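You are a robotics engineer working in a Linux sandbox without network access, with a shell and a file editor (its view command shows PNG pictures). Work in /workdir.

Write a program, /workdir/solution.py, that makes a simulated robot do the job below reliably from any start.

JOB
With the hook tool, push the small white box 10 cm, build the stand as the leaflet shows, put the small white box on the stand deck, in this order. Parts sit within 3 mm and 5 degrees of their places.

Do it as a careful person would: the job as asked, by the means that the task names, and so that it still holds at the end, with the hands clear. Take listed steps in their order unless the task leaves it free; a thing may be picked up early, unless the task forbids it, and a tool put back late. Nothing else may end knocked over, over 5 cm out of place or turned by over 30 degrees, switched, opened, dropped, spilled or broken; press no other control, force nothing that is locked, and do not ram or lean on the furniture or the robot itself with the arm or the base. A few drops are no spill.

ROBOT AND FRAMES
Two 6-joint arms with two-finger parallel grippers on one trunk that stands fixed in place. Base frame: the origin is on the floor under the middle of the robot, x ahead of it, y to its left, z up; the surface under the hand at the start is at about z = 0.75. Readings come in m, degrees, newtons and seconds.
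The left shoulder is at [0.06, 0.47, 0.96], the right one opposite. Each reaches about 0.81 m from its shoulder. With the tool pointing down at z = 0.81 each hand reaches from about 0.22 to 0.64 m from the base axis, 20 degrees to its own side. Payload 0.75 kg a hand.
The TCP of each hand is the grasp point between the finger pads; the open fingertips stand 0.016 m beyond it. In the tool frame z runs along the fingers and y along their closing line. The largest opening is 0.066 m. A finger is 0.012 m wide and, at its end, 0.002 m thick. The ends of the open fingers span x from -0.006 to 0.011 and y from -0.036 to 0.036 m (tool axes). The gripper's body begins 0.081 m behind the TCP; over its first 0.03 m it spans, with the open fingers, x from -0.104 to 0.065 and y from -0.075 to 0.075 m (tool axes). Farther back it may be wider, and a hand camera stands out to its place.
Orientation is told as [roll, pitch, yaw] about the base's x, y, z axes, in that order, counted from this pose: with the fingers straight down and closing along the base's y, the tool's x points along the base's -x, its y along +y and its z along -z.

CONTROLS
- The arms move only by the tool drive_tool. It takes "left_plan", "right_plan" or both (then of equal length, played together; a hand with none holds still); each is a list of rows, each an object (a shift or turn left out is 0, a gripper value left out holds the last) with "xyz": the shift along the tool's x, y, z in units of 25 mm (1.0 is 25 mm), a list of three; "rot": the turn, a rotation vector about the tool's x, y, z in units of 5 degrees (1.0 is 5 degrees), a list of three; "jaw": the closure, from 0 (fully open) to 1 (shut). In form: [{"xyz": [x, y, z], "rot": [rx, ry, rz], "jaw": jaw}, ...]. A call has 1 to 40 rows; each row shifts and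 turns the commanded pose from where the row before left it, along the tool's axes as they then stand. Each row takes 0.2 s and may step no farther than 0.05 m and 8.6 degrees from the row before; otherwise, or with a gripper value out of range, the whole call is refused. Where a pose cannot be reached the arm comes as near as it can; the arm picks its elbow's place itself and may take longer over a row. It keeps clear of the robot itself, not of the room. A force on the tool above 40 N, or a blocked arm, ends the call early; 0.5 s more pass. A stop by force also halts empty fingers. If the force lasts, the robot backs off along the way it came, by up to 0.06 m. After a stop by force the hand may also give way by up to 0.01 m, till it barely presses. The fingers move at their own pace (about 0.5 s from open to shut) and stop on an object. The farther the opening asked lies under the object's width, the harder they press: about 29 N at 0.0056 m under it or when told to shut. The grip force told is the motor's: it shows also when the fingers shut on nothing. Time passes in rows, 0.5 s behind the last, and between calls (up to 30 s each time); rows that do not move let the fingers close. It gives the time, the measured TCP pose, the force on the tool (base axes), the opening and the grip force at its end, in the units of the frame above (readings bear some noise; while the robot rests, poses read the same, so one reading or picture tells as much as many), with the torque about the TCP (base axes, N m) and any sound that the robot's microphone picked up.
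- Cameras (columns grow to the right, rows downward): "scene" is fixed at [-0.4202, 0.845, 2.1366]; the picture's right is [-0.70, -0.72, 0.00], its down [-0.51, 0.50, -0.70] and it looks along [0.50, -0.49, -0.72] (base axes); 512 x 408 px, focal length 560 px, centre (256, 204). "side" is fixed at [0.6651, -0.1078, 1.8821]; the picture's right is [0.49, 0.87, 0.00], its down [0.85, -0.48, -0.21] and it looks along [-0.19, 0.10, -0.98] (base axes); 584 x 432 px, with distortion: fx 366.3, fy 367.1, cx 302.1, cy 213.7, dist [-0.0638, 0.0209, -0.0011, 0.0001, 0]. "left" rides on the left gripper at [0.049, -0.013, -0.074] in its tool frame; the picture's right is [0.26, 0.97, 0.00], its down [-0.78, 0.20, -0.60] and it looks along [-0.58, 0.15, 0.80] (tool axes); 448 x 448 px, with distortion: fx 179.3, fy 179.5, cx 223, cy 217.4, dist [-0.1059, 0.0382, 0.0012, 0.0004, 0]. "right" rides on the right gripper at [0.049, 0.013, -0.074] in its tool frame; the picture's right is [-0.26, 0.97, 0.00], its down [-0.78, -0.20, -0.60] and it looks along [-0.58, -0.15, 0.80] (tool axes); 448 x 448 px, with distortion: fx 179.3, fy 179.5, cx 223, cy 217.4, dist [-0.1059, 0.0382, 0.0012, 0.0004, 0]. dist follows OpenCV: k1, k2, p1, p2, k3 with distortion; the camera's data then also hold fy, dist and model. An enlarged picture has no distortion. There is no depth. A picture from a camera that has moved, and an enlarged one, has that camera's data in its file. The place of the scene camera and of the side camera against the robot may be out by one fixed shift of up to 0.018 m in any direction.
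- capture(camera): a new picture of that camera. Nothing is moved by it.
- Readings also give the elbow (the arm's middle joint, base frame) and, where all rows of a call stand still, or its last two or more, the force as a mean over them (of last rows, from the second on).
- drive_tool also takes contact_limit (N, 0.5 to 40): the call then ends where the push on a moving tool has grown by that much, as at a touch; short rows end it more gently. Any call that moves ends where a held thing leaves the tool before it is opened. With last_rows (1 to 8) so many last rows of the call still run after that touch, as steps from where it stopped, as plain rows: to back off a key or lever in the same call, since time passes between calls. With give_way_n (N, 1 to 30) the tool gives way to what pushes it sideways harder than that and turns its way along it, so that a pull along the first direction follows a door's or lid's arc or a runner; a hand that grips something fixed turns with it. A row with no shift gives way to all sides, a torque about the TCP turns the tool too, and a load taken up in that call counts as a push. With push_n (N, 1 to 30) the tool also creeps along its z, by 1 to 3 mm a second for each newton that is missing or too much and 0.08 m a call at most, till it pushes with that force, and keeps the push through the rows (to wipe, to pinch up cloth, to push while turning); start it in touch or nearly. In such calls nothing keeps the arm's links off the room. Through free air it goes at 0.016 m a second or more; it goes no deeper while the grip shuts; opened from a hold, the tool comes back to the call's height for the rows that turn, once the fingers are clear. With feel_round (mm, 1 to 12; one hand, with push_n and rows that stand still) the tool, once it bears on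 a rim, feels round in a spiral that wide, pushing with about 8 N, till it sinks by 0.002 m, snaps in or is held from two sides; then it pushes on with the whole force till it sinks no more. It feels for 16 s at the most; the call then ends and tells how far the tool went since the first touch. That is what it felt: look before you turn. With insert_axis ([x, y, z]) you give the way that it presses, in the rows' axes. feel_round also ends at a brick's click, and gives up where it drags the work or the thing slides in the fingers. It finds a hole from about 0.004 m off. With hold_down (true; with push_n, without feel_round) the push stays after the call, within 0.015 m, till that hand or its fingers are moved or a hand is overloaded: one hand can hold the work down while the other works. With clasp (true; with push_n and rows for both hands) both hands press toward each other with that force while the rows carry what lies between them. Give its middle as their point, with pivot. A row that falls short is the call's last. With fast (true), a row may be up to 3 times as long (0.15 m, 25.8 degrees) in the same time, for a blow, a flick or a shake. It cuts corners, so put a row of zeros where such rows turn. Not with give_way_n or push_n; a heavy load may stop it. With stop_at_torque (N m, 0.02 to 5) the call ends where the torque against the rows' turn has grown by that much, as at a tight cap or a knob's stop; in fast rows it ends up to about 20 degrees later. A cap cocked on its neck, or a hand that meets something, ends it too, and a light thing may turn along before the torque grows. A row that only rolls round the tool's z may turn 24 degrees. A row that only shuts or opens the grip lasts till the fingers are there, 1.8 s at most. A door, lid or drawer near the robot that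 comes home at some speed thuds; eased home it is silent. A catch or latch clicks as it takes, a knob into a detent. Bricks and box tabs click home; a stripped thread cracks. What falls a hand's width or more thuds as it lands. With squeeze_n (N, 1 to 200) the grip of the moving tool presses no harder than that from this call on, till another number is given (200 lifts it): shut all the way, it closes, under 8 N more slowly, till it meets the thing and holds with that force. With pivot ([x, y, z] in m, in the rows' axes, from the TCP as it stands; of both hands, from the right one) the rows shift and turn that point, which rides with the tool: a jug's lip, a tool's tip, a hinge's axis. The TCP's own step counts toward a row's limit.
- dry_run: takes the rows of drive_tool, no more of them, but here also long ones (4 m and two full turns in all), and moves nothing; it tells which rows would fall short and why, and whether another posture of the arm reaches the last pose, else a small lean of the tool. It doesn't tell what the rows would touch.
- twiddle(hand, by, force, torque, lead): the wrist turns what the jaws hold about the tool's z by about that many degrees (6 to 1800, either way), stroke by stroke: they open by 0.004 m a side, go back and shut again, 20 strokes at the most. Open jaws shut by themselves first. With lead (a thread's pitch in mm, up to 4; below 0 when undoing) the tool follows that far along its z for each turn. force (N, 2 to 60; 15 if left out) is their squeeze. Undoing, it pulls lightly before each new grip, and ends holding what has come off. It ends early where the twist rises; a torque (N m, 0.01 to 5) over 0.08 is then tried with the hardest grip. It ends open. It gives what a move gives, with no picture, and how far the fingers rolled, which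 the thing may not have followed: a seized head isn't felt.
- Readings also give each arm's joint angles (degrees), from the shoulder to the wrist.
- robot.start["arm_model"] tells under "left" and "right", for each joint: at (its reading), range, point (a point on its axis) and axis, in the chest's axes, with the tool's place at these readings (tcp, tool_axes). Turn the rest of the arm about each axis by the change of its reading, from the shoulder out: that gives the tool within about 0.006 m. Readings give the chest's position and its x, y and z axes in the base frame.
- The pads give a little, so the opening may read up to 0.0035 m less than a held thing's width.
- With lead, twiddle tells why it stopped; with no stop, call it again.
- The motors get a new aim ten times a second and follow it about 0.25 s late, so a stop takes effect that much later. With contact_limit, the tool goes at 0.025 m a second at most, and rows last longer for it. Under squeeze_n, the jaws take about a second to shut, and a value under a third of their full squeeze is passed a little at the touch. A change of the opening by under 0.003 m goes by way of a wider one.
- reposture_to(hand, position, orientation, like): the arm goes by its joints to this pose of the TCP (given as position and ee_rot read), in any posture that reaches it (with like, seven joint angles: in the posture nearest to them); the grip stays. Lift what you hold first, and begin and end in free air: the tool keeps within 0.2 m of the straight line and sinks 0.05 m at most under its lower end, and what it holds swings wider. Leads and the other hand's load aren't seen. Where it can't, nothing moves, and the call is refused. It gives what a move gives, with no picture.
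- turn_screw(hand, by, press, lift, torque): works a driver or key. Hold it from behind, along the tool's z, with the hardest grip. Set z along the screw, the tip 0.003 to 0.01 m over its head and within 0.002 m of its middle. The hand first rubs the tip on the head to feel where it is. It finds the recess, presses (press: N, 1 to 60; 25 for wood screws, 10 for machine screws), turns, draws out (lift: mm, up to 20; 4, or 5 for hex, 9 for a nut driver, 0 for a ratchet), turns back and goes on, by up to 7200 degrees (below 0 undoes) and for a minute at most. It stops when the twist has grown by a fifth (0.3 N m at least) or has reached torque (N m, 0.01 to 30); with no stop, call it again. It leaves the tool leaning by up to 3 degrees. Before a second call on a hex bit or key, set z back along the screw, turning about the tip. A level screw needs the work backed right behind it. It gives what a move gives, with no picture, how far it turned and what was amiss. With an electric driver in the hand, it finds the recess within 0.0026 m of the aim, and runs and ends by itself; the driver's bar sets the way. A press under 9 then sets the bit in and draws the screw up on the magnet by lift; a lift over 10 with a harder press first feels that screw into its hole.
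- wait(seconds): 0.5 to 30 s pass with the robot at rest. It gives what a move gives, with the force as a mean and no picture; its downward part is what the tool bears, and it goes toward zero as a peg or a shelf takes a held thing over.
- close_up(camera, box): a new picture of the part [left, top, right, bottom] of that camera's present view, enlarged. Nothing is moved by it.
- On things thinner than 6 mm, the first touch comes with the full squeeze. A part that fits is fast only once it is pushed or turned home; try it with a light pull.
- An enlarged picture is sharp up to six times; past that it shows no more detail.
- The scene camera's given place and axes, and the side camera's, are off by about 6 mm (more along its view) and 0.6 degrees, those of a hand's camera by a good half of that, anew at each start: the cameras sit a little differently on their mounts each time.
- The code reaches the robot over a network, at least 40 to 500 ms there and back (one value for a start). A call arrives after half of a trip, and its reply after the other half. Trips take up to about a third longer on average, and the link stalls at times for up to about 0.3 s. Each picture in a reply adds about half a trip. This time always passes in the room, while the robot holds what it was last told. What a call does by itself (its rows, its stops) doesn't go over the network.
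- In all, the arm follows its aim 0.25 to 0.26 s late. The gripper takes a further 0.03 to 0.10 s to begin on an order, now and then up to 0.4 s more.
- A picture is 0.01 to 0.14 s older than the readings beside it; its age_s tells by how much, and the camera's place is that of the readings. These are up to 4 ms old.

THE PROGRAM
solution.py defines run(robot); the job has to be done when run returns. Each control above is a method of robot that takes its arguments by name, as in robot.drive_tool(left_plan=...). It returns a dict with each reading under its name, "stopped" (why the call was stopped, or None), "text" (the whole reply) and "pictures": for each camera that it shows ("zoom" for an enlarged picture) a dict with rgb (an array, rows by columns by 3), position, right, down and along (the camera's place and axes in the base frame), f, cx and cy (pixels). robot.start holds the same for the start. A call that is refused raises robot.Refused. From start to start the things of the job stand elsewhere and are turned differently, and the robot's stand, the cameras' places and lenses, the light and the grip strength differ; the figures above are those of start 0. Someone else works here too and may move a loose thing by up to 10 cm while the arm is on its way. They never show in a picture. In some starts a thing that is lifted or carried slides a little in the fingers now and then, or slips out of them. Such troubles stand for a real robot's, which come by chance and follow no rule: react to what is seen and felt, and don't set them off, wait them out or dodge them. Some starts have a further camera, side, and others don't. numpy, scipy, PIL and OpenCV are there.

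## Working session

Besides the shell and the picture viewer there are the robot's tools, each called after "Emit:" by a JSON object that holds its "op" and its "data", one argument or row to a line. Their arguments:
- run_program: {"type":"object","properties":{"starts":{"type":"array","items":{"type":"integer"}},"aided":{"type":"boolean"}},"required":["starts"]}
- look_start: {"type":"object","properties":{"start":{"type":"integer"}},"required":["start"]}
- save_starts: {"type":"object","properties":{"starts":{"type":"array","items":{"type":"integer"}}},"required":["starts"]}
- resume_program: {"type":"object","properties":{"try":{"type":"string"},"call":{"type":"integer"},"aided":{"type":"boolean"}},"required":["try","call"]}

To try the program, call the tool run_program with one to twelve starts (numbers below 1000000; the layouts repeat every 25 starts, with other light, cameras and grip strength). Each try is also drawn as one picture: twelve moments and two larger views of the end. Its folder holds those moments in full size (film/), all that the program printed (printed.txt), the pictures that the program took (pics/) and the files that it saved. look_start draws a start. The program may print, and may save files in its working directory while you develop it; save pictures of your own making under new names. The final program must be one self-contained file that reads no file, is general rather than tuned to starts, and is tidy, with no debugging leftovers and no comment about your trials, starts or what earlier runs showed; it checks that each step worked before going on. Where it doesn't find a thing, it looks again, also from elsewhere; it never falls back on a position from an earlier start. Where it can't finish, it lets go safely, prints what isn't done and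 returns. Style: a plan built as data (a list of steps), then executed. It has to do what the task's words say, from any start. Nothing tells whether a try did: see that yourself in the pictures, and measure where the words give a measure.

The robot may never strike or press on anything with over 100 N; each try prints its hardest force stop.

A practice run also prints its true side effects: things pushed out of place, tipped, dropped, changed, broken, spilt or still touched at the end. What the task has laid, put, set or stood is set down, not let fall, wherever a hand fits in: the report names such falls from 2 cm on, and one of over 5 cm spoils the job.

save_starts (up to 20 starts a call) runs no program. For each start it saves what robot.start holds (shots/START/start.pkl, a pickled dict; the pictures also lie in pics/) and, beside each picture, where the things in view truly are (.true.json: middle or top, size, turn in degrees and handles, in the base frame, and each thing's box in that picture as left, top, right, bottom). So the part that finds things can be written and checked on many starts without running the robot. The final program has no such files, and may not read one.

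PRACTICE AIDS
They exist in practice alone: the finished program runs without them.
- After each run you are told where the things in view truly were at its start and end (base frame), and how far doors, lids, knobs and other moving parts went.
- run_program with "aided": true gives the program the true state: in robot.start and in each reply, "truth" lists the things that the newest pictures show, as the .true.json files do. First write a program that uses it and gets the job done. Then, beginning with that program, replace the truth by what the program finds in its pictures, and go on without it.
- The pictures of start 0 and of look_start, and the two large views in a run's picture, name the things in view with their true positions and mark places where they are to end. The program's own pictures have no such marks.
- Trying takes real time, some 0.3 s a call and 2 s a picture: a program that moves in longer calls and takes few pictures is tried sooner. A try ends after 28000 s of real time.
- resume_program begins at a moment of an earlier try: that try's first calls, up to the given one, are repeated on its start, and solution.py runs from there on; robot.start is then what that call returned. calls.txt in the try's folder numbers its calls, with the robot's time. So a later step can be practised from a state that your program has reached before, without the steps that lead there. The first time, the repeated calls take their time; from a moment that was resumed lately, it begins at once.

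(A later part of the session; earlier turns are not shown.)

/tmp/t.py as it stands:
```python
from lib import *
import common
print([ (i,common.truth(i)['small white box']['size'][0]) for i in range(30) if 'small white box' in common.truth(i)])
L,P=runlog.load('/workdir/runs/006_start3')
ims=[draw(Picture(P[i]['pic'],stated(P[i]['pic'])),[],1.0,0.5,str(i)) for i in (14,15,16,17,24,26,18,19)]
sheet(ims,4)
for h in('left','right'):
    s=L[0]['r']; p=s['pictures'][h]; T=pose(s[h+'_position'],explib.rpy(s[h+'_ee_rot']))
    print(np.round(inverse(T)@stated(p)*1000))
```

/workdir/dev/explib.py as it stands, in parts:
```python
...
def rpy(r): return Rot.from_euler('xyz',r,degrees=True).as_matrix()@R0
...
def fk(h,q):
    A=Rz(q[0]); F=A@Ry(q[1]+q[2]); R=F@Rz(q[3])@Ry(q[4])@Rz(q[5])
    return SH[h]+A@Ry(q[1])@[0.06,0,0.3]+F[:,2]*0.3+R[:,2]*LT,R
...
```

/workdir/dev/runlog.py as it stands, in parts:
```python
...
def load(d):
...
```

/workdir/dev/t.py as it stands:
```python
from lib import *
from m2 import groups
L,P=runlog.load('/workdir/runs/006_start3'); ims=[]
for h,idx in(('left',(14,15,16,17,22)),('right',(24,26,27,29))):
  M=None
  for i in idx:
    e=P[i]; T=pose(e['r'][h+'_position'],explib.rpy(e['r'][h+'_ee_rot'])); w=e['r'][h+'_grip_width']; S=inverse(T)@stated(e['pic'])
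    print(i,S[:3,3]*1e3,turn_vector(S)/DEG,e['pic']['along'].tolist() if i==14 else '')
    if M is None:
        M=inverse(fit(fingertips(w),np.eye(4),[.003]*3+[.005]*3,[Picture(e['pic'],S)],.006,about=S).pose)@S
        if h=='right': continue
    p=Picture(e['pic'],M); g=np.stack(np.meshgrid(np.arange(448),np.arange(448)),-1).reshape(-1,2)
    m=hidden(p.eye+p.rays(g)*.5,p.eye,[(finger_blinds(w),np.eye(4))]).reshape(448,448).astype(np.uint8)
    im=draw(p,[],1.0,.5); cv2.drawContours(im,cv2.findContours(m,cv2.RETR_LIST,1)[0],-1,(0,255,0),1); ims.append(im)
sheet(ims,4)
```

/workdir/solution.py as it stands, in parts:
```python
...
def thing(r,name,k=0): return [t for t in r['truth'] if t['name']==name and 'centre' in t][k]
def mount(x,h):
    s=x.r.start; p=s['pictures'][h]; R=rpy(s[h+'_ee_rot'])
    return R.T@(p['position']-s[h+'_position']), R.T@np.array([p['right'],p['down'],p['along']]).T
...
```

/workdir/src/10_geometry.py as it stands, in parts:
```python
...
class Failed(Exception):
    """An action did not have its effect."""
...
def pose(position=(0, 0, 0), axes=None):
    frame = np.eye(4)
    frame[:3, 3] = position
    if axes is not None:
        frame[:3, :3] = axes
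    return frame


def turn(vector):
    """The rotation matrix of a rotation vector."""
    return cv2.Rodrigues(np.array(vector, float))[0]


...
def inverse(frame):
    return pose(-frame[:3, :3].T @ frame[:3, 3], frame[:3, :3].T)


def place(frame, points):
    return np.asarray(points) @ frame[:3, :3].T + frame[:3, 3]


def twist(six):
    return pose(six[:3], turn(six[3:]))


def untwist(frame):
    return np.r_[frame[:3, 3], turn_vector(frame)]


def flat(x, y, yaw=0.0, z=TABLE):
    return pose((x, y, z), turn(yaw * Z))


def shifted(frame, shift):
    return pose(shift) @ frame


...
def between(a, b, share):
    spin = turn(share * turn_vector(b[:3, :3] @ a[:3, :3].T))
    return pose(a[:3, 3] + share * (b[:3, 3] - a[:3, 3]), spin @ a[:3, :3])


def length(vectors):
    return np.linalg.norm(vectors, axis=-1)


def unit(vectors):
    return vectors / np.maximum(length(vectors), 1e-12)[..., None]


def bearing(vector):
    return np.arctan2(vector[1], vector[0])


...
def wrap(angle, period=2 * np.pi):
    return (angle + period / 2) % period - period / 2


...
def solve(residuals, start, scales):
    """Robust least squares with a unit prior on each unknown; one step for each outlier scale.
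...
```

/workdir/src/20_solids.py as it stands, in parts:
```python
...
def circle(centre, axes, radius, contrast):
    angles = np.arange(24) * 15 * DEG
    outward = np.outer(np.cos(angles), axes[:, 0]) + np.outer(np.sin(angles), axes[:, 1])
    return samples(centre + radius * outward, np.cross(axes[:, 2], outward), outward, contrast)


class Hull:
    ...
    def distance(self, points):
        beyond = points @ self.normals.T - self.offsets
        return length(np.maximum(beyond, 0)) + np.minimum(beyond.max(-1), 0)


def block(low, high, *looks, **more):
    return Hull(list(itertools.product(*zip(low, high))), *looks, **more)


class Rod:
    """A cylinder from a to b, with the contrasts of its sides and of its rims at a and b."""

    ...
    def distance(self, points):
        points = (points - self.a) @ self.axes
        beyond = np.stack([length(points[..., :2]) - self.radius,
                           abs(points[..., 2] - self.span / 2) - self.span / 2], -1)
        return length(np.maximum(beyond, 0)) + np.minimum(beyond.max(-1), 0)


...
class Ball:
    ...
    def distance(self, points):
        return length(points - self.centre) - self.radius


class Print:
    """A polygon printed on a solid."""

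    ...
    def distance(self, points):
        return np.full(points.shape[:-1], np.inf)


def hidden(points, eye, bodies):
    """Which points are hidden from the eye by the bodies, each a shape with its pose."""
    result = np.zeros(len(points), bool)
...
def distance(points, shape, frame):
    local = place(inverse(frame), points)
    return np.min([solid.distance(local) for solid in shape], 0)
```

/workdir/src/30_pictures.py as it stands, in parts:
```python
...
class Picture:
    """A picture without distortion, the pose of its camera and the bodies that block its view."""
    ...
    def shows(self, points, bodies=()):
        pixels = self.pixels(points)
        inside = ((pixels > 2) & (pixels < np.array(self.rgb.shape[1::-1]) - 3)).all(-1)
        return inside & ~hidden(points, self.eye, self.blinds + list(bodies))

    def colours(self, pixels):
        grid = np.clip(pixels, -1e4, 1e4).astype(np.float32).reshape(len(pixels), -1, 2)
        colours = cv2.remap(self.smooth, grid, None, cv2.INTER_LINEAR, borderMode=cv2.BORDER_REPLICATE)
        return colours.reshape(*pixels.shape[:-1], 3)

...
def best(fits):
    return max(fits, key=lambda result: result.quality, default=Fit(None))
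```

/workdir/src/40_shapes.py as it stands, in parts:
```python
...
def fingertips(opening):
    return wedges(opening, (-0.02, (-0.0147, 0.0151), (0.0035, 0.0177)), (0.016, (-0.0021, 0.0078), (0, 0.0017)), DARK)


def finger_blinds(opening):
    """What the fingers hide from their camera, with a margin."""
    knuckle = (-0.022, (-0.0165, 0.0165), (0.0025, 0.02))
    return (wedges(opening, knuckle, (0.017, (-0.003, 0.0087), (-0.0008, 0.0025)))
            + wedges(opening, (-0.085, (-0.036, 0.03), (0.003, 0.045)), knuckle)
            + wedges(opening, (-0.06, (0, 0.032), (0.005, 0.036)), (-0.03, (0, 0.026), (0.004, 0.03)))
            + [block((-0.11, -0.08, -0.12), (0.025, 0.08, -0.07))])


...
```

View /tmp/a.png

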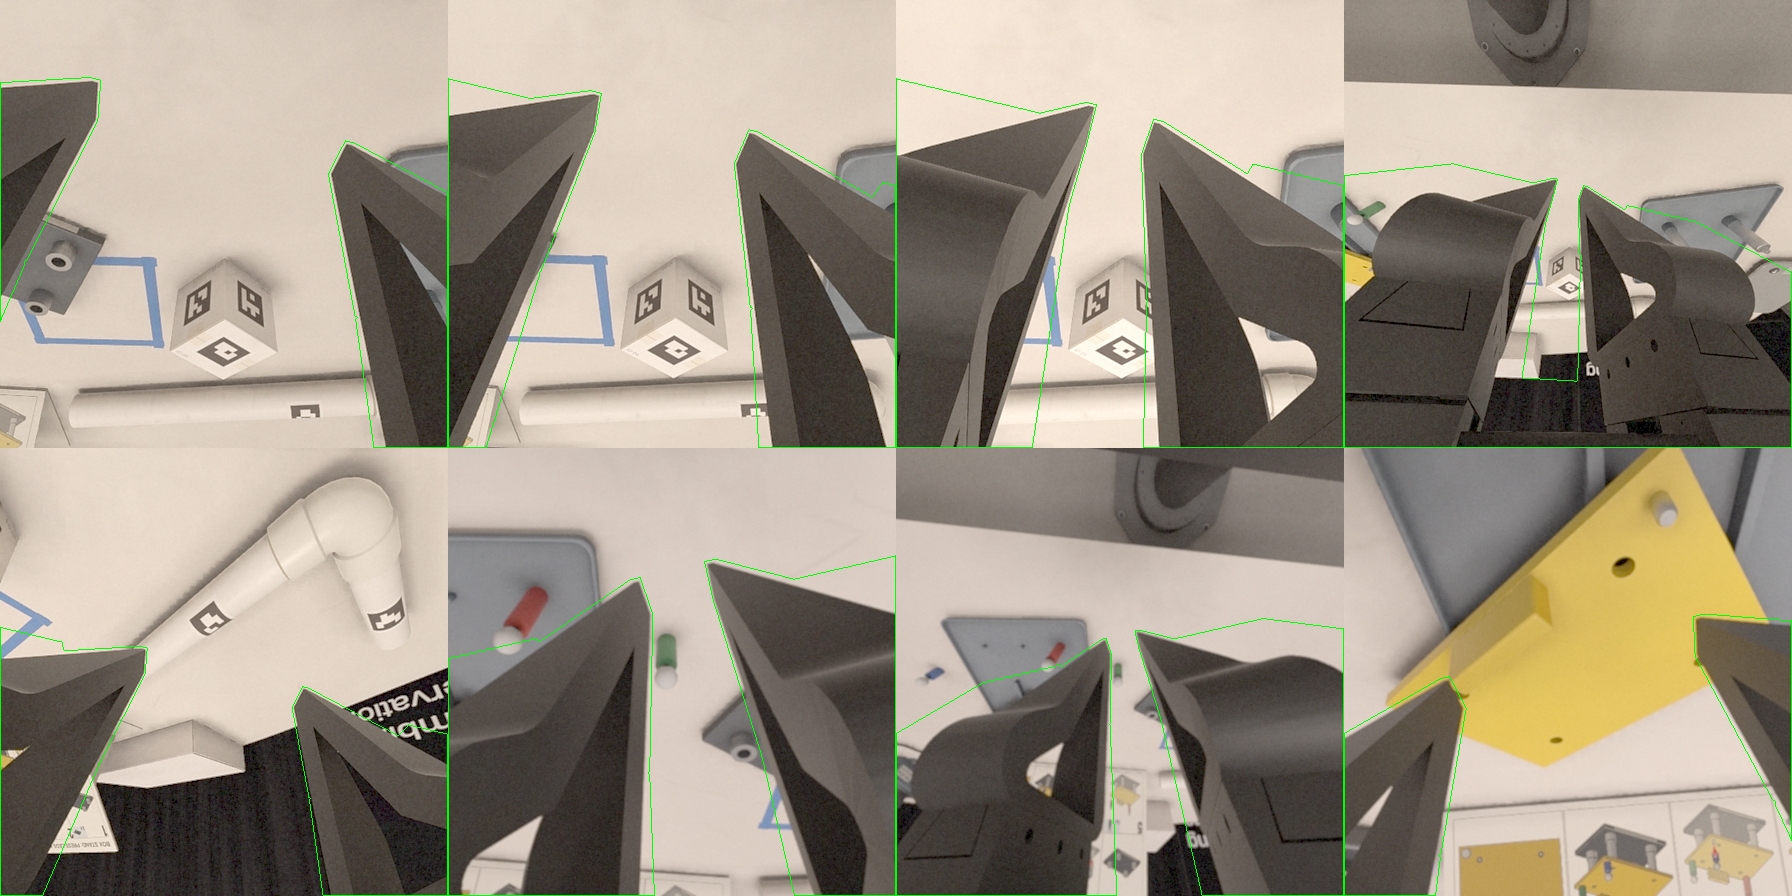

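```bash
cd /workdir && python - <<'E'
s=open('src/40_shapes.py').read()
s=s.replace("(-0.085, (-0.036, 0.03), (0.003, 0.045))","(-0.085, (-0.036, 0.017), (0.007, 0.045))").replace("(-0.06, (0, 0.032), (0.005, 0.036)), (-0.03, (0, 0.026), (0.004, 0.03))","(-0.055, (0, 0.023), (0.006, 0.036)), (-0.033, (0, 0.021), (0.005, 0.028))")
open('src/40_shapes.py','w').write(s)
E
cd dev; python t.py >/dev/null; cat > t2.py <<'E'
from lib import *
for d in ('006_start3','005_start13'):
  L,P=runlog.load('/workdir/runs/'+d)
  for e in P[14:60:4]:
    h=e['cam']; T=pose(e['r'][h+'_position'],explib.rpy(e['r'][h+'_ee_rot'])); nom=np.array([.0486,-.0129 if h=='left' else .0129,-.0742])
    j=np.delete(e['r'][h+'_joint angles'],2)*DEG*([-1,1,1,-1,1,-1] if h=='left' else 1)
    print(h,e['pic']['position'].tolist(),(place(T,nom)-e['pic']['position'])*1e3,(explib.fk(h,j)[0]-T[:3,3])*1e3)
print(L[5]['r']['text'])
E
python t2.py; cat cal3.py | head -30
```

```text
left [0.249, 0.1777, 1.002] [-0.49 -0.73 -0.02] [0.39 -0.16 -0.13]
left [0.4064, 0.5336, 0.9397] [-0.57 -0.68 0.15] [0.38 -0.12 -0.11]
left [0.5772, 0.3776, 0.9768] [-0.73 -0.65 0.13] [0.14 -0.19 -1.00]
right [0.2493, -0.1745, 1.0013] [-0.49 -0.89 -0.32] [0.28 -0.03 0.00]
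right [0.5614, -0.4869, 0.9224] [-0.68 -0.98 -0.53] [0.43 -0.41 -0.34]
right [0.3634, -0.2834, 0.9055] [-0.63 -0.95 -0.34] [0.07 0.14 -0.57]
left [0.3181, 0.0759, 0.8205] [0.01 -0.56 -0.01] [0.79 -0.11 0.26]
left [0.286, -0.0188, 0.879] [0.27 -0.67 0.30] [-0.04 -0.39 -0.61]
left [0.2937, 0.0844, 0.8211] [0.60 -0.44 0.11] [-0.43 -0.13 -0.75]
left [0.295, 0.0856, 0.8216] [0.40 -0.44 -0.08] [0.57 -0.41 -0.09]
left [0.2936, 0.0885, 0.8212] [0.27 -0.62 0.45] [-0.15 -0.38 -0.60]
left [0.2907, 0.0853, 0.822] [0.20 -0.34 0.18] [-0.19 -0.33 -0.57]
left [0.2912, 0.0868, 0.827] [0.23 -0.06 -0.21] [0.12 -0.81 0.10]
left [0.1871, 0.0854, 0.856] [0.18 -0.24 0.24] [-0.19 -0.60 -0.10]
right [0.4063, -0.0568, 0.9605] [0.40 -1.07 -0.23] [-0.48 0.12 -1.02]
right [0.3233, -0.1845, 1.0186] [0.40 -0.97 -0.09] [-0.02 0.04 -0.32]
right [0.4036, -0.1194, 1.0025] [0.23 -0.96 -0.35] [0.47 0.01 -0.71]
right [0.317, -0.0603, 0.9443] [0.66 -1.10 -0.29] [0.06 0.70 -0.03]
clock: 10.8
left_position: [0.3787, 0.0107, 0.9596]
left_ee_rot: [0.1, -10.1, -53.5]
left_ft_force: [-12.2, 18.7, -5.1]
left_moment: [-0.34, -0.26, 0.02]
left_grip_width: 0.0659
left_grip_force: 0.0
left_joint angles: [55.4, 35.9, 0.0, 56.4, -0.5, 77.7, 2.0]
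left_elbow: [0.187, 0.286, 1.1679]
right_position: [0.3209, -0.4194, 1.0473]
right_ee_rot: [0.9, 0.9, 10.0]
right_ft_force: [9.3, 2.5, 2.9]
right_moment: [0.0, 0.13, -0.04]
right_grip_width: 0.0659
right_grip_force: 0.1
right_joint angles: [10.3, -17.0, 0.0, 110.2, 0.9, 87.6, 0.2]
right_elbow: [0.0301, -0.4748, 1.264]
left joints allow a turn about the tool's z of: [170.0, -170.0]
chest position: [-0.0002, -0.0001, 0.96]
chest axes: [[1.0, 0.0, 0.0], [0.0, 1.0, 0.0], [0.0, 0.0, 1.0]]
import sys; sys.path.insert(0,'/workdir/dev')
from explib import *; from v0 import *; from runlog import *
from scipy.optimize import least_squares
np.set_printoptions(precision=2,suppress=True,linewidth=220,formatter={'float':lambda v:'%5.2f'%v})
res=[e for e in pickle.load(open('/tmp/cal2.pkl','rb')) if e['q']>0.8]
def joints(r,h):
    q=np.radians(np.delete(r[h+'_joint angles'],2))
    return q*([-1,1,1,-1,1,-1] if h=='left' else 1)
def grav(h,q):
    def U(q):
        A=Rz(q[0]); F=A@Ry(q[1]+q[2]); p,R=fk(h,q); el=(A@Ry(q[1])@[0.06,0,0.3])[2]
        return 9.81*(0.8*el*.65+0.75*(el+F[2,2]*.17)+0.95*(el+F[2,2]*.3+R[2,2]*.085-R[2,0]*.01))
    return -np.array([(U(q+d*1e-6)-U(q))/1e-6 for d in np.eye(6)])
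for e in res:
    h=e['cam']; e['j']=joints(e['r'],h); e['g']=grav(h,e['j']); e['Tr']=Pic(e['pic']).T; e['Ti']=inv(pose(*fk(h,e['j'])))
def run(es,sag,extra,show=False):
    def f(x):
        B=es[0]['B']@twist(np.array([x[0],x[1],0,0,0,x[2]])); out=[]
        for e in es:
            h=e['cam']; y=x[3:33] if h=='left' else x[33:63]
            q=e['j']+y[:6]+sag*y[12:18]*e['g']+extra*(y[18:24]*np.sin(e['j'])+y[24:30]*np.cos(e['j']))
            T=pose(*fk(h,q))@e['Ti']@e['Tr']@twist(y[6:12])
            d=untwist(inv(B)@T@e['M']); out.append(np.r_[d[:3]*1e3,np.degrees(d[3:])])
        return np.array(out)
    sig=np.r_[.0003,.0003,.005,np.tile(np.r_[[.04]*6,[.003]*3,[.006]*3,[.01]*6,[.01]*12],2)]
    x=gn(lambda x:(f(x*sig)/[.2,.2,.2,.1,.1,.1]).ravel(),63)*sig; r=f(x)
    print(es[0]['run'],len(es),'sag',sag,'extra',extra,'rms',np.sqrt((r**2).mean(0)),'B',x[:2]*1e3,'%.2f'%np.degrees(x[2]))
    if sag:
      for y in(x[3:33],x[33:]): print('   off',np.degrees(y[:6]),'mount',y[6:9]*1e3,np.degrees(y[9:12]),'sag',np.degrees(y[13:17]),np.degrees(y[18:]) if extra else '')
if __name__=='__main__':
```

```bash
cd /workdir && python -c "
import cv2
im=cv2.imread('/tmp/a.png'); cv2.imwrite('/tmp/b.png',cv2.resize(im,None,fx=.55,fy=.55,interpolation=cv2.INTER_AREA))"
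```

```text
(no output)
```

View /tmp/b.png

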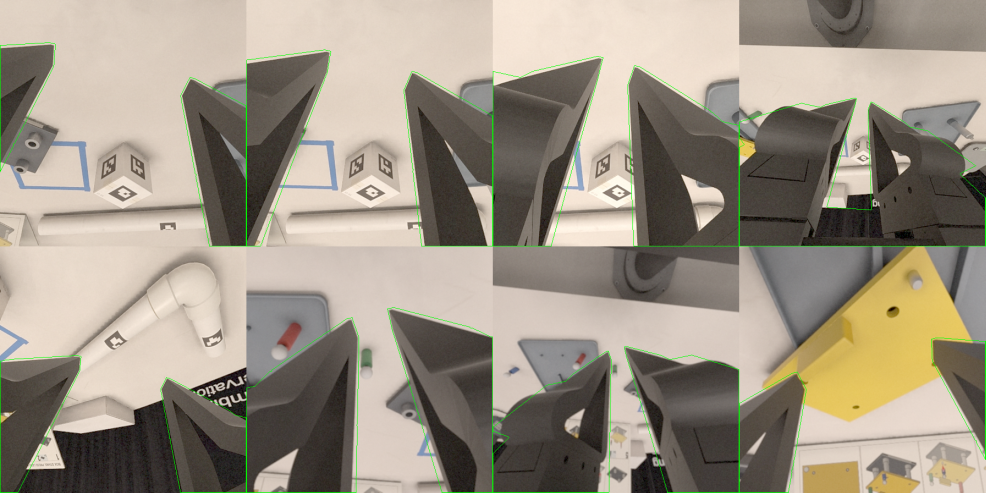

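```bash
cd /workdir && cat > src/50_arm.py <<'E'


# ---------------------------------------------------------------- the arms

UPPER_ARM, FOREARM, HAND = np.array([0.06, 0, 0.3]), 0.3, 0.1998
DOWN = np.diag([-1.0, 1.0, -1.0])
WIDEST = 0.066
JOINT_RANGE = np.array([[-150, -60, 28, -120, 16, -165], [150, 66, 165, 120, 120, 165]]) * DEG
STIFFNESS = np.array([43, 265, 227, 10, 37, 10])
FRICTION = np.array([[-0.1, -0.55, -0.6, -0.17, -0.3, -0.2], [0.1, -0.2, -0.05, 0.17, 0.05, 0.2]]) * DEG
SAG_PER_REACH = np.array([[0, -3.5, 0, 0, 0, 0], [0, 0, 0, 0, 0, 0]]) * DEG
FINGER_BALLS = np.array([(x, y, z, radius) for xs, y, z, radius in [
    ((0, 6), 1.5, 14, 2), ((-2, 6), 3.5, 7, 3), ((-4, 7), 5, 0, 4), ((-6, 8), 8, -10, 5.5),
    ((-8, 8), 11, -22, 8), ((-10, 10), 17, -40, 12), ((-12, 4), 24, -62, 17)] for x in xs]) / 1000
BODY_BALLS = np.array([(x, y, -100, 21) for x in (-18, 18) for y in (-56, -28, 0, 28, 56)]
                      + [(x, y, -100, 22) for x in (-84, -55) for y in (-15, 15)]
                      + [(56, -12, -90, 26), (56, 12, -90, 26), (-55, 0, -135, 42), (0, 0, -140, 48)]) / 1000


def attitude(yaw, tilt=0.0, roll=0.0):
    """Tool axes with the fingers tilted from straight down toward yaw, then rolled sideways."""
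    return turn(yaw * Z) @ turn(roll * X) @ turn(-tilt * Y) @ DOWN


def eased(count):
    """Shares of a way, one for each row, that start and end softly."""
    return (1 - np.cos(np.pi * np.arange(1, count + 1) / count)) / 2


class Link:
    """The robot and its latest readings."""

    def __init__(self, robot):
        self.robot, self.readings = robot, dict(robot.start)

    def call(self, control, **arguments):
        try:
            reply = getattr(self.robot, control)(**arguments)
        except self.robot.Refused as refusal:
            raise Failed(f"{control} was refused: {refusal}") from refusal
        self.readings.update(reply)
        return reply


class Arm:
    """One arm. True joint angles are those read plus offsets; aim is the pose last commanded."""

    def __init__(self, link, side):
        self.link, self.side = link, side
        self.sign = 1 if side == "left" else -1
        self.shoulder = np.array([0.06, 0.47 * self.sign, 0.96])
        self.lens = link.robot.start["pictures"][side]
        axes = Rotation.from_matrix(np.array([self.lens[key] for key in ("right", "down", "along")]).T).as_matrix()
        self.nominal_mount = self.mount = inverse(self.reading) @ pose(self.lens["position"], axes)
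        self.offsets, self.friction, self.rising = np.zeros(6), FRICTION.copy(), np.zeros(6, int)
        self.aim = self.reading
        self.load, self.hold = None, None

    def read(self, name):
        return self.link.readings[f"{self.side}_{name}"]

    @property
    def reading(self):
        return pose(self.read("position"), Rotation.from_euler("xyz", self.read("ee_rot"), True).as_matrix() @ DOWN)

    @property
    def joints(self):
        return self.backward(self.reading) + self.offsets

    @property
    def tool(self):
        return self.forward(self.joints)

    @property
    def opening(self):
        return self.read("grip_width")

    def links(self, joints):
        """The elbow, the wrist and the tool's pose."""
        waist = turn(joints[0] * Z)
        forearm = waist @ turn((joints[1] + joints[2]) * Y)
        elbow = self.shoulder + waist @ turn(joints[1] * Y) @ UPPER_ARM
        wrist = elbow + FOREARM * forearm[:, 2]
        axes = forearm @ turn(joints[3] * Z) @ turn(joints[4] * Y) @ turn(joints[5] * Z)
        return elbow, wrist, pose(wrist + HAND * axes[:, 2], axes)

    def forward(self, joints):
        return self.links(joints)[2]

    def backward(self, tool):
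        """The joint angles for a pose of the tool; beyond reach, those of the outstretched arm."""
        wrist = tool[:3, 3] - HAND * tool[:3, 2] - self.shoulder
        span, upper, crook = length(wrist), length(UPPER_ARM), np.arctan2(UPPER_ARM[0], UPPER_ARM[2])
        lift = np.arccos(np.clip((upper ** 2 + span ** 2 - FOREARM ** 2) / (2 * upper * span), -1, 1))
        bend = np.arccos(np.clip((span ** 2 - upper ** 2 - FOREARM ** 2) / (2 * upper * FOREARM), -1, 1))
        arm = bearing(wrist), np.arccos(wrist[2] / span) - lift - crook, bend + crook
        rest = (turn(arm[0] * Z) @ turn((arm[1] + arm[2]) * Y)).T @ tool[:3, :3]
        return np.r_[arm, bearing(rest[:, 2]), np.arccos(min(rest[2, 2], 1)), np.arctan2(rest[2, 1], -rest[2, 0])]

    def leeway(self, tool):
        """How far the joints stay from the ends of their range at a pose; below zero it is out of reach."""
        read = self.backward(tool) - self.offsets
        return min((read - JOINT_RANGE[0]).min(), (JOINT_RANGE[1] - read).min())

    def balls(self, joints, opening=None):
        """Centres and radii of balls that cover the hand and the arm."""
        finger = FINGER_BALLS + (0, (self.opening if opening is None else opening) / 2, 0, 0)
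        hand = np.vstack([finger, finger * (1, -1, 1, 1), BODY_BALLS])
        elbow, wrist, tool = self.links(joints)
        arm = np.linspace(wrist, elbow, 6)
        return np.vstack([np.c_[place(tool, hand[:, :3]), hand[:, 3]], np.c_[arm, [0.045] * len(arm)]])

    def lag(self, joints):
        """How far each motor has to aim beyond its joint to keep it moving the way that it last went."""
        reach = length((self.forward(joints)[:3, 3] - self.shoulder)[:2])
        return (self.friction + reach * SAG_PER_REACH)[self.rising, range(6)]

    def strain(self, force, point):
        """How far each motor has to aim beyond its joint for the tool to exert a force at a point."""
        joints = self.joints
        local = place(inverse(self.forward(joints)), point)
        levers = np.array([place(self.forward(joints + 1e-6 * d), local) - point for d in np.eye(6)]) / 1e-6
        return levers @ force / STIFFNESS

    def rows(self, path, strain=0.0):
        """The rows that lead the joints along a path; the first takes up the friction."""
        rows, before = [], self.joints
        for index, joints in enumerate(path):
            self.rising = np.where(abs(joints - before) > 0.01 * DEG, joints > before, self.rising)
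            for angles in (joints,) if index else (before, joints):
                rows += self.rows_to(self.forward(angles - self.offsets + self.lag(angles) + strain))
            before = joints
        return rows

    def rows_to(self, aim):
        start, way = self.aim, untwist(inverse(self.aim) @ aim)
        count, rows = 1 + int(max(length(way[:3]) / 0.048, length(way[3:]) / (8.4 * DEG))), []
        for index in range(count):
            goal = between(start, aim, (index + 1) / count)
            step, self.aim = untwist(inverse(self.aim) @ goal), goal
            rows.append({"xyz": (step[:3] / 0.025).tolist(), "rot": (step[3:] / (5 * DEG)).tolist()})
        return rows

    def drive(self, rows, **options):
        """Play rows; returns what the robot told about them."""
        told = ""
        for first in range(0, len(rows), 40):
            reply = self.link.call("drive_tool", **{f"{self.side}_plan": rows[first:first + 40]}, **options)
            told += reply["text"]
            if reply["stopped"]:
                self.aim = self.reading
                raise Failed(f"the {self.side} arm was stopped: {reply['stopped']}")
        return told

    def straight(self, goal, pace, start=None):
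        """The path of a straight move with steps of about pace."""
        start = self.tool if start is None else start
        way = untwist(inverse(start) @ goal)
        count = 2 + int(max(length(way[:3]), 0.2 * length(way[3:])) / pace)
        return [self.backward(between(start, goal, share)) for share in eased(count)]

    def glide(self, goal, pace=0.01):
        """Move the tool straight to a pose."""
        path = self.straight(goal, pace)
        if min(self.leeway(self.forward(joints)) for joints in path) < -8 * DEG:
            raise Failed(f"the {self.side} arm can't reach that far")
        return self.drive(self.rows(path) + [{}])

    def settle(self, goal, tolerance=0.0005):
        """Take out what friction has left of the way to a pose, and learn the friction by it."""
        for _ in range(4):
            miss, before = untwist(inverse(goal) @ self.tool), self.joints
            if length(miss[:3]) + 0.03 * length(miss[3:]) < tolerance:
                return
            self.drive(self.rows([self.backward(goal)]))
            short = self.backward(goal) - self.joints
            telling = (abs(self.joints - before) > 0.05 * DEG) | (abs(short) > 0.05 * DEG)
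            self.friction[self.rising, range(6)] += 0.7 * telling * short
            self.friction = np.clip(self.friction, FRICTION - 0.5 * DEG, FRICTION + 0.5 * DEG)

    def open_to(self, opening):
        self.drive([{"jaw": float(np.clip(1 - opening / WIDEST, 0, 1))}, {}])

    def anchor(self):
        """Command the present aim anew as an absolute pose, since rows only add to it."""
        angles = Rotation.from_matrix(self.aim[:3, :3] @ DOWN).as_euler("xyz", True)
        self.link.call("reposture_to", hand=self.side, position=self.aim[:3, 3].tolist(), orientation=angles.tolist())

    def picture(self, points):
        """An enlarged picture of the place of some points."""
        tool, lens = self.tool, self.lens
        local = place(inverse(tool @ self.mount), points)
        slopes = (local[:, :2] / np.maximum(local[:, 2:], 0.01)).clip(-1.5, 1.5)
        spread = (slopes ** 2).sum(1, keepdims=True)
        bent = slopes * (1 + lens["dist"][0] * spread + lens["dist"][1] * spread ** 2)
        size = min(lens["rgb"].shape[:2])
        pixels = (bent * lens["f"] + (lens["cx"], lens["cy"])).clip(0, size)
        half = np.clip(np.ptp(pixels, axis=0).max() / 2 + 6, size / 9, size / 2)
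        middle = np.clip((pixels.min(0) + pixels.max(0)) / 2, half, size - half)
        box = [int(edge) for edge in np.r_[middle - half, middle + half]]
        shot = self.link.call("close_up", camera=self.side, box=box)["pictures"]["zoom"]
        return Picture(shot, tool @ self.mount, [(finger_blinds(self.opening), tool)])
E
cat > src/45_seek.py <<'E'


# ---------------------------------------------------------------- guessing where things are

class TopView:
    """A picture drawn as from above on a level, a millimetre to the pixel, in log colours."""

    def __init__(self, picture, middle, height, span=0.24):
        self.corner = np.array([middle[0] - span, middle[1] - span, height])
        steps = np.arange(round(2000 * span)) / 1000
        points = self.corner + np.stack(np.broadcast_arrays(steps[None], steps[:, None], 0), -1)
        self.logs = np.log(picture.colours(picture.pixels(points)) + 12)
        self.grey = self.logs.mean(2)
        coarse = points[2::4, 2::4]
        shown = picture.shows(coarse.reshape(-1, 3)).reshape(coarse.shape[:2])
        self.shown = cv2.resize(shown.astype(np.uint8), self.grey.shape, interpolation=cv2.INTER_NEAREST) > 0

    def point(self, pixel):
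        return self.corner + np.r_[pixel, 0] / 1000

    def blobs(self, mask, smallest, largest):
        """Centre, long side, short side and direction of each patch whose long side is in a range."""
        found = []
        for contour in cv2.findContours((mask & self.shown).astype(np.uint8), cv2.RETR_LIST, cv2.CHAIN_APPROX_NONE)[0]:
            centre, (wide, high), angle = cv2.minAreaRect(contour)
            if cv2.contourArea(contour, True) < 0 and smallest <= max(wide, high) / 1000 <= largest:
                sides = max(wide, high) / 1000, min(wide, high) / 1000
                found.append((self.point(centre), *sides, (angle + 90 * (high > wide)) * DEG))
        return sorted(found, key=lambda blob: -blob[1] * blob[2])

    def peaks(self, score, least, count):
        score = (score * self.shown).astype(np.float32)
        rows, columns = np.nonzero((score == cv2.dilate(score, np.ones((15, 15)))) & (score > least))
        return [self.point((columns[k], rows[k])) for k in np.argsort(-score[rows, columns])[:count]]


def ring(radius):
    return cv2.circle(np.zeros((2 * radius + 1,) * 2, np.uint8), (radius, radius), radius, 1)


def distinct(poses, shape_period=2 * np.pi):
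    kept = []
    for frame in poses:
        ways = [untwist(inverse(other) @ frame) for other in kept]
        if all(length(way[:3]) > 0.008 or abs(wrap(length(way[3:]), shape_period)) > 10 * DEG for way in ways):
            kept.append(frame)
    return kept


def base_guesses(picture, middle):
    """The base shows as dark holes in light rings, spaced like its sockets."""
    view = TopView(picture, middle, TABLE + SOCKET_TOP)
    rim = cv2.erode(cv2.dilate(view.grey, np.ones((3, 3))), ring(8))
    holes = view.peaks(cv2.blur(rim - cv2.dilate(view.grey, ring(2)), (3, 3)), 0.3, 16)
    sockets, ranked = np.c_[SOCKETS, [SOCKET_TOP] * 4], []
    for (a, b), other in itertools.product(itertools.permutations(holes, 2), sockets[1:3]):
        if abs(length(b - a) / length(other - sockets[0]) - 1) < 0.15:
            frame = flat(0, 0, bearing(b - a) - bearing(other - sockets[0]))
            frame = shifted(frame, (a + b) / 2 - place(frame, (other + sockets[0]) / 2))
            misses = length(place(frame, sockets)[:, None] - holes).min(1)
            ranked.append((np.minimum(misses, 0.02).sum(), frame))
    return distinct([frame for _, frame in sorted(ranked, key=lambda entry: entry[0])], np.pi)[:4]
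E
```

```text
(no output)
```

```bash
cd /workdir && python - <<'E'
s=open('src/20_solids.py').read()
s=s.replace('''        return length(np.maximum(beyond, 0)) + np.minimum(beyond.max(-1), 0)


def block(''','''        return length(np.maximum(beyond, 0)) + np.minimum(beyond.max(-1), 0)

    def balls(self):
        low, high = self.corners.min(0) + 0.003, self.corners.max(0) - 0.003
        steps = [np.linspace(a, b, 2 + int((b - a) / 0.02)) for a, b in zip(low, high)]
        return list(itertools.product(*steps, [0.003]))


def block(''')
s=s.replace('''        return length(np.maximum(beyond, 0)) + np.minimum(beyond.max(-1), 0)


def upright(''','''        return length(np.maximum(beyond, 0)) + np.minimum(beyond.max(-1), 0)

    def balls(self):
        inset = min(self.radius, self.span / 2) * self.axes[:, 2]
        centres = np.linspace(self.a + inset, self.b - inset, 1 + int(self.span / self.radius))
        return [(*centre, self.radius) for centre in centres]


def upright(''')
s=s.replace('''        return length(points - self.centre) - self.radius
''','''        return length(points - self.centre) - self.radius

    def balls(self):
        return [(*self.centre, self.radius)]
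''')
s=s.replace('''        return np.full(points.shape[:-1], np.inf)
''','''        return np.full(points.shape[:-1], np.inf)

    def balls(self):
        return []
''')
s=s.replace('''    return np.min([solid.distance(local) for solid in shape], 0)
''','''    return np.min([solid.distance(local) for solid in shape], 0)


def cover(shape, frame):
    """Centres and radii of balls that stand for a shape."""
    balls = np.array([ball for solid in shape for ball in solid.balls()])
    return np.c_[place(frame, balls[:, :3]), balls[:, 3]]


def surround(shape, frame, margin):
    """Points round a shape, a margin away from it."""
    balls = cover(shape, frame)
    return np.vstack([balls[:, :3] + np.outer(balls[:, 3] + margin, way) for way in (X, Y, -X, -Y)])
''')
open('src/20_solids.py','w').write(s)
E
cat > src/60_bench.py <<'E'


# ---------------------------------------------------------------- the bench: things, free ways and looks

RESTING = (0.01, 0.01, 0.0005, 0.003, 0.003, 0.1)
LOOSE = (0.015, 0.015, 0.015, 0.08, 0.08, 0.1)


@dataclass(eq=False)
class Thing:
    """A thing's shape, how to guess at it in a picture, how it may lie and the least quality of a fit."""
    name: str
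    shape: list
    guesses: callable = None
    doubt: tuple = RESTING
    sure: float = 0.6
    pose: np.ndarray = None

    @property
    def middle(self):
        return cover(self.shape, self.pose)[:, :3].mean(0)


class Bench:
    """The two arms and all that is known of the things on the table."""

    def __init__(self, robot):
        self.link = Link(robot)
        self.arms = self.left, self.right = Arm(self.link, "left"), Arm(self.link, "right")
        self.base = Thing("base", BASE, base_guesses)
        self.things = [self.base]

    def other(self, arm):
        return self.right if arm is self.left else self.left

    def bodies(self, arm, apart=()):
        """What is in the way of an arm and of its camera."""
        other = self.other(arm)
        return ([(thing.shape, thing.pose) for thing in self.things
                 if thing.pose is not None and thing is not arm.load and thing not in apart]
                + [([Ball(ball[:3], ball[3]) for ball in other.balls(other.joints)], pose())])

    def room(self, balls, bodies):
        """The gap between each set of balls and the nearest of some bodies."""
        gaps = np.min([distance(balls[..., :3], *body) for body in bodies], 0)
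        return (gaps - balls[..., 3]).min(-1)

    def clearance(self, arm, path, apart=(), opening=None):
        """The gap left round an arm and its load at each of some sets of joint angles."""
        balls = [arm.balls(joints, opening) for joints in path]
        if arm.load and arm.load not in apart:
            balls = [np.vstack([own, cover(arm.load.shape, arm.forward(joints) @ arm.hold)])
                     for own, joints in zip(balls, path)]
        balls = np.array(balls)
        return np.minimum(self.room(balls, self.bodies(arm, apart)), (balls[..., 2] - balls[..., 3]).min(1) - TABLE)

    def go(self, arm, tool, speed=1.0):
        """Take the tool to a pose by the joints, as high over the things as it takes to clear them."""
        ends, ways = (arm.joints, arm.backward(tool)), []
        for height in (0, 0.9, 0.96, 1.03, 1.12):
            raised = [joints.copy() for joints in ends]
            for joints in raised:
                while arm.forward(joints)[2, 3] < height and joints[1] > JOINT_RANGE[0, 1]:
                    joints[1] -= DEG
            corners = np.array([ends[0], *raised, ends[1]])
            marks = np.r_[0, np.cumsum(length(np.diff(corners, axis=0) * (1, 1, 0.8, 0.5, 0.5, 0.5)) + 1e-9)]
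            shares = marks[-1] * eased(2 + int(marks[-1] / (2.6 * DEG * speed)))
            path = np.array([np.interp(shares, marks, column) for column in corners.T]).T
            gaps = self.clearance(arm, path)
            ways.append((gaps.min(), path))
            if gaps.min() > min(0.03, 0.8 * gaps[0], 0.8 * gaps[-1]):
                break
        gap, path = max(ways, key=lambda way: way[0])
        if gap < min(0.003, gaps[0] - 0.001):
            raise Failed(f"the {arm.side} arm has no free way")
        arm.drive(arm.rows(path) + [{}] * 2)

    def park(self, arm):
        rest = pose((0.3, 0.46 * arm.sign, 1.04), attitude(0, 10 * DEG))
        if length(arm.tool[:3, 3] - rest[:3, 3]) > 0.06:
            self.go(arm, rest)

    def viewpoints(self, arm, point, reach, apart=()):
        """Joint angles at which the camera sees a point from a distance, with room round the hand."""
        tools = []
        for yaw, tilt, roll in itertools.product(range(-90, 91, 30), range(-15, 61, 15), (-25, 0, 25)):
            axes = attitude(bearing(point - arm.shoulder) + yaw * DEG, tilt * DEG, roll * DEG)
            sight = arm.mount[:3, 3] + reach * unit(np.array([-0.15, 0.1 * arm.sign, 1]))
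            tools.append(pose(point - axes @ sight, axes))
        bodies = [body for body in self.bodies(arm, apart) if distance(point, *body) > 0.01]
        views = [arm.backward(tool) for tool in tools if arm.leeway(tool) > 4 * DEG
                 and not hidden(point[None], place(tool, arm.mount[:3, 3]), bodies)[0]]
        return [view for view, gap in zip(views, self.clearance(arm, views)) if gap > 0.025] if views else []
E
cat > src/65_calibrate.py <<'E'


# ---------------------------------------------------------------- calibration

def label_side(picture, frame):
    """Evidence that the base's label is on the side of its frame's -y (above zero) or +y."""
    evidence = 0.0
    for side in (-1, 1):
        spots = [place(frame, [(x, side * 0.0605, 0.007) for x in xs])
                 for xs in (np.linspace(-0.025, 0.025, 11), (-0.072, -0.066, -0.06, 0.06, 0.066, 0.072))]
        facing = side * unit(picture.eye - spots[0][5]) @ frame[:3, 1]
        if facing > 0.15 and all(picture.shows(points).mean() > 0.7 for points in spots):
            label, plain = (np.median(picture.colours(picture.pixels(points))) + 12 for points in spots)
            evidence -= side * facing * (np.log(label / plain) - 0.2)
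    return evidence


def adjust(bench, sightings):
    """Fit joint offsets, camera mounts and the base's place to sightings of the base; returns the misfit."""
    doubt = np.r_[0.05, 0.05, 0.2, np.tile([0.02, 0.01, 0.01] + [0.05] * 3 + [0.003] * 3 + [0.006] * 3, 2)]
    start = flat(*bench.base.pose[:2, 3], bearing(bench.base.pose[:, 0]))

    def residuals(x):
        x = x * doubt
        bench.base.pose = start @ flat(*x[:3], z=0)
        for arm, own in zip(bench.arms, x[3:].reshape(2, 12)):
            arm.offsets, arm.mount = own[:6], arm.nominal_mount @ twist(own[6:])
        misses = [untwist(inverse(bench.base.pose) @ arm.forward(read + arm.offsets) @ arm.mount @ seen)
                  / (length(seen[:3, 3]) / 0.22) ** 2 for arm, read, seen in sightings]
        return (np.array(misses) / ([0.0003] * 3 + [0.002] * 3)).ravel(), 1.0

    x, _ = solve(residuals, np.zeros(len(doubt)), (1e4, 1e4, 30, 8, 5))
    return np.sqrt(np.mean(residuals(x)[0] ** 2))


def sight_base(bench, arm, middle):
    """Fit the base in a new picture of an arm that may be some degrees out."""
    base = bench.base
    known = [] if base.pose is None else [base.pose]
    picture = arm.picture(middle + np.c_[SQUARE, [0] * 4] * (0.11 if known else 0.2))
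    found = Fit(None)
    for guess in base_guesses(picture, middle) + known:
        rough = fit(BASE, guess, LOOSE, [picture], 0.008)
        found = best([found, fit(BASE, rough.pose, LOOSE, [picture], 0.003)])
        if found.quality > 0.8:
            break
    if found.quality < 0.65:
        return None
    if known and found.pose[:3, 0] @ base.pose[:3, 0] < 0:
        found.pose = found.pose @ flat(0, 0, np.pi, 0)
    return picture, found.pose


def calibrate(bench):
    """Show the base to both cameras from many postures, and learn how far the readings are out."""
    base, sightings, label = bench.base, [], 0.0
    base.pose = None
    spots = [np.array([x, y, TABLE]) for x in (0.45, 0.3, 0.6) for y in (0.04, -0.2, 0.28)]
    for arm in (bench.right, bench.left):
        bench.park(bench.other(arm))
        visited, count = [], 0
        while count < 7:
            if len(visited) > 18:
                raise Failed(f"the {arm.side} camera doesn't find the base")
            middle = spots[len(visited) % len(spots)] if base.pose is None else base.middle
            views = [view for view in bench.viewpoints(arm, middle, 0.25 if count else 0.34, [base])
                     if arm.forward(view)[2, 3] > TABLE + 0.135]
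            if count:
                view = max(views, key=lambda view: length((view - visited) * (3, 2, 2, 1, 1.5, 0.8)).min())
            else:
                view = min(views, key=lambda view: arm.forward(view)[2, 2] + 0.03 * length(view - arm.joints)
                           + sum(length(view - other) < 0.5 for other in visited))
            bench.go(arm, arm.forward(view))
            visited.append(view)
            seen = sight_base(bench, arm, middle)
            if seen:
                picture, base.pose = seen
                label += label_side(*seen)
                sightings.append((arm, arm.joints - arm.offsets, inverse(picture.camera) @ base.pose))
                misfit = adjust(bench, sightings)
                count += 1
    if misfit > 2.5 or abs(label) < 0.05:
        raise Failed("the views of the base don't agree")
    if label < 0:
        base.pose = base.pose @ flat(0, 0, np.pi, 0)
E
cat > dev/tail.py <<'E'


# ---- development logging
import pickle as _pk, time as _time, base64 as _b64, traceback as _tb
np.set_printoptions(linewidth=200,suppress=True,formatter={'float':lambda v:'%.1f'%v})
LOG={'calls':[],'pics':[],'fits':[],'states':{}}; B=[None]; TR={}
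_call=Link.call
def _truth(r):
    for t in r.get('truth') or []:
        if 'centre' in t:
            if t['name']=='stand leg':
                L=TR.setdefault('legs',[]); L[:]=[l for l in L if length(np.array(l['centre'])-t['centre'])>.02]+[t]
            else: TR[t['name']]=t
def call(self,control,**kw):
    r=_call(self,control,**kw); _truth(r)
    e=dict(name=control,kw=kw,r={k:v for k,v in r.items() if k!='pictures'})
    if B[0]: e['arms']={a.side:dict(aim=a.aim,rising=a.rising,offsets=a.offsets,tool=a.tool) for a in B[0].arms}
    LOG['calls'].append(e)
    if r.get('stopped'): print('  STOP',len(LOG['calls']),r['stopped'])
    for l in r['text'].split('\n'):
        if any(w in l.lower() for w in('sound','heard','click','thud','out of reach','went')): print('  TEXT',len(LOG['calls']),l[:200])
    return r
Link.call=call
_picture=Arm.picture
def picture(self,points):
    p=_picture(self,points); p.index=len(LOG['pics'])
    LOG['pics'].append(dict(n=len(LOG['calls']),side=self.side,camera=p.camera,f=p.focus,c=p.middle+.5,tool=self.tool,opening=self.opening,points=np.mean(points,0),truth=self.link.readings.get('truth')))
    return p
Arm.picture=picture
_fit=fit
def fit(shape,guess,doubt,pictures,*a,**k):
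    r=_fit(shape,guess,doubt,pictures,*a,**k)
    name=next((t.name for t in B[0].things if t.shape is shape),'?')
    LOG['fits'].append(dict(name=name,pics=[p.index for p in pictures],guess=guess,pose=r.pose,quality=r.quality))
    return r
_init=Bench.__init__
def init(self,robot):
    _init(self,robot); B[0]=self; _truth(robot.start); LOG['start']={k:v for k,v in robot.start.items() if k!='pictures'}
Bench.__init__=init
def N(): return len(LOG['calls'])
def show(T): return '%s %s'%(T[:3,3]*1e3,Rotation.from_matrix(T[:3,:3]).as_euler('xyz',True))
def save_log(): _pk.dump(LOG,open('log.pkl','wb')); print('calls',N(),'pics',len(LOG['pics']),'clock',B[0].link.readings['clock'],'cpu %.0f'%_time.process_time())
E
cat > dev/build.py <<'E'
import sys,glob
s=''.join(open(f).read() for f in sorted(glob.glob('/workdir/src/*.py')))
for f in sys.argv[1:]: s+=open('/workdir/dev/'+f+'.py').read()
compile(s,'solution.py','exec'); open('/workdir/solution.py','w').write(s); print(len(s.split('\n')),'lines')
E
cat > dev/x1.py <<'E'

_adjust=adjust
def adjust(bench,s):
    m=_adjust(bench,s); print(N(),s[-1][0].side,'q %.2f misfit %.2f'%(LOG['fits'][-1]['quality'],m),s[-1][0].offsets/DEG,show(bench.base.pose)); return m
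_label=label_side
def label_side(p,f):
    e=_label(p,f); print('label %.2f'%e,end=' '); return e
def run(robot):
    b=Bench(robot)
    try:
        for a in b.arms: b.park(a); a.anchor()
        calibrate(b)
        for a,spots in((b.left,[(.42,.1),(.42,.4),(.72,.38),(.72,.1)]),(b.right,[(.33,-.1),(.33,-.42),(.53,-.4),(.53,-.15)])):
            b.park(b.other(a))
            for k,s in enumerate(spots):
                P=np.r_[s,TABLE]; V=[v for v in b.viewpoints(a,P,.36) if a.forward(v)[0,3]<.5]
                b.go(a,a.forward(min(V,key=lambda v:a.forward(v)[2,2]+.3*a.forward(v)[0,0]))); a.picture(P+np.c_[SQUARE,[0]*4]*.18)
                if k==0:
                    p=a.picture(surround(fingertips(a.opening),a.tool,.005)); p.blinds=[]
                    f=fit(fingertips(a.opening),a.tool,[.003]*3+[.001]*3,[p],.004); F='fingers %s %.2f %s'%(a.side,f.quality,show(inverse(a.tool)@f.pose)); print(F)
        b.go(b.right,pose((.42,-.3,1.0),attitude(15*DEG,60*DEG))); b.right.picture(np.array([[.7,-.5,.75],[.7,.05,.75],[.75,-.5,1.05],[.75,.05,1.05]]))
        print('base',show(b.base.pose),TR['stand base']['centre'],TR['stand base']['yaw'])
    finally: save_log()
E
python dev/build.py tail x1
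```

```text
983 lines
```

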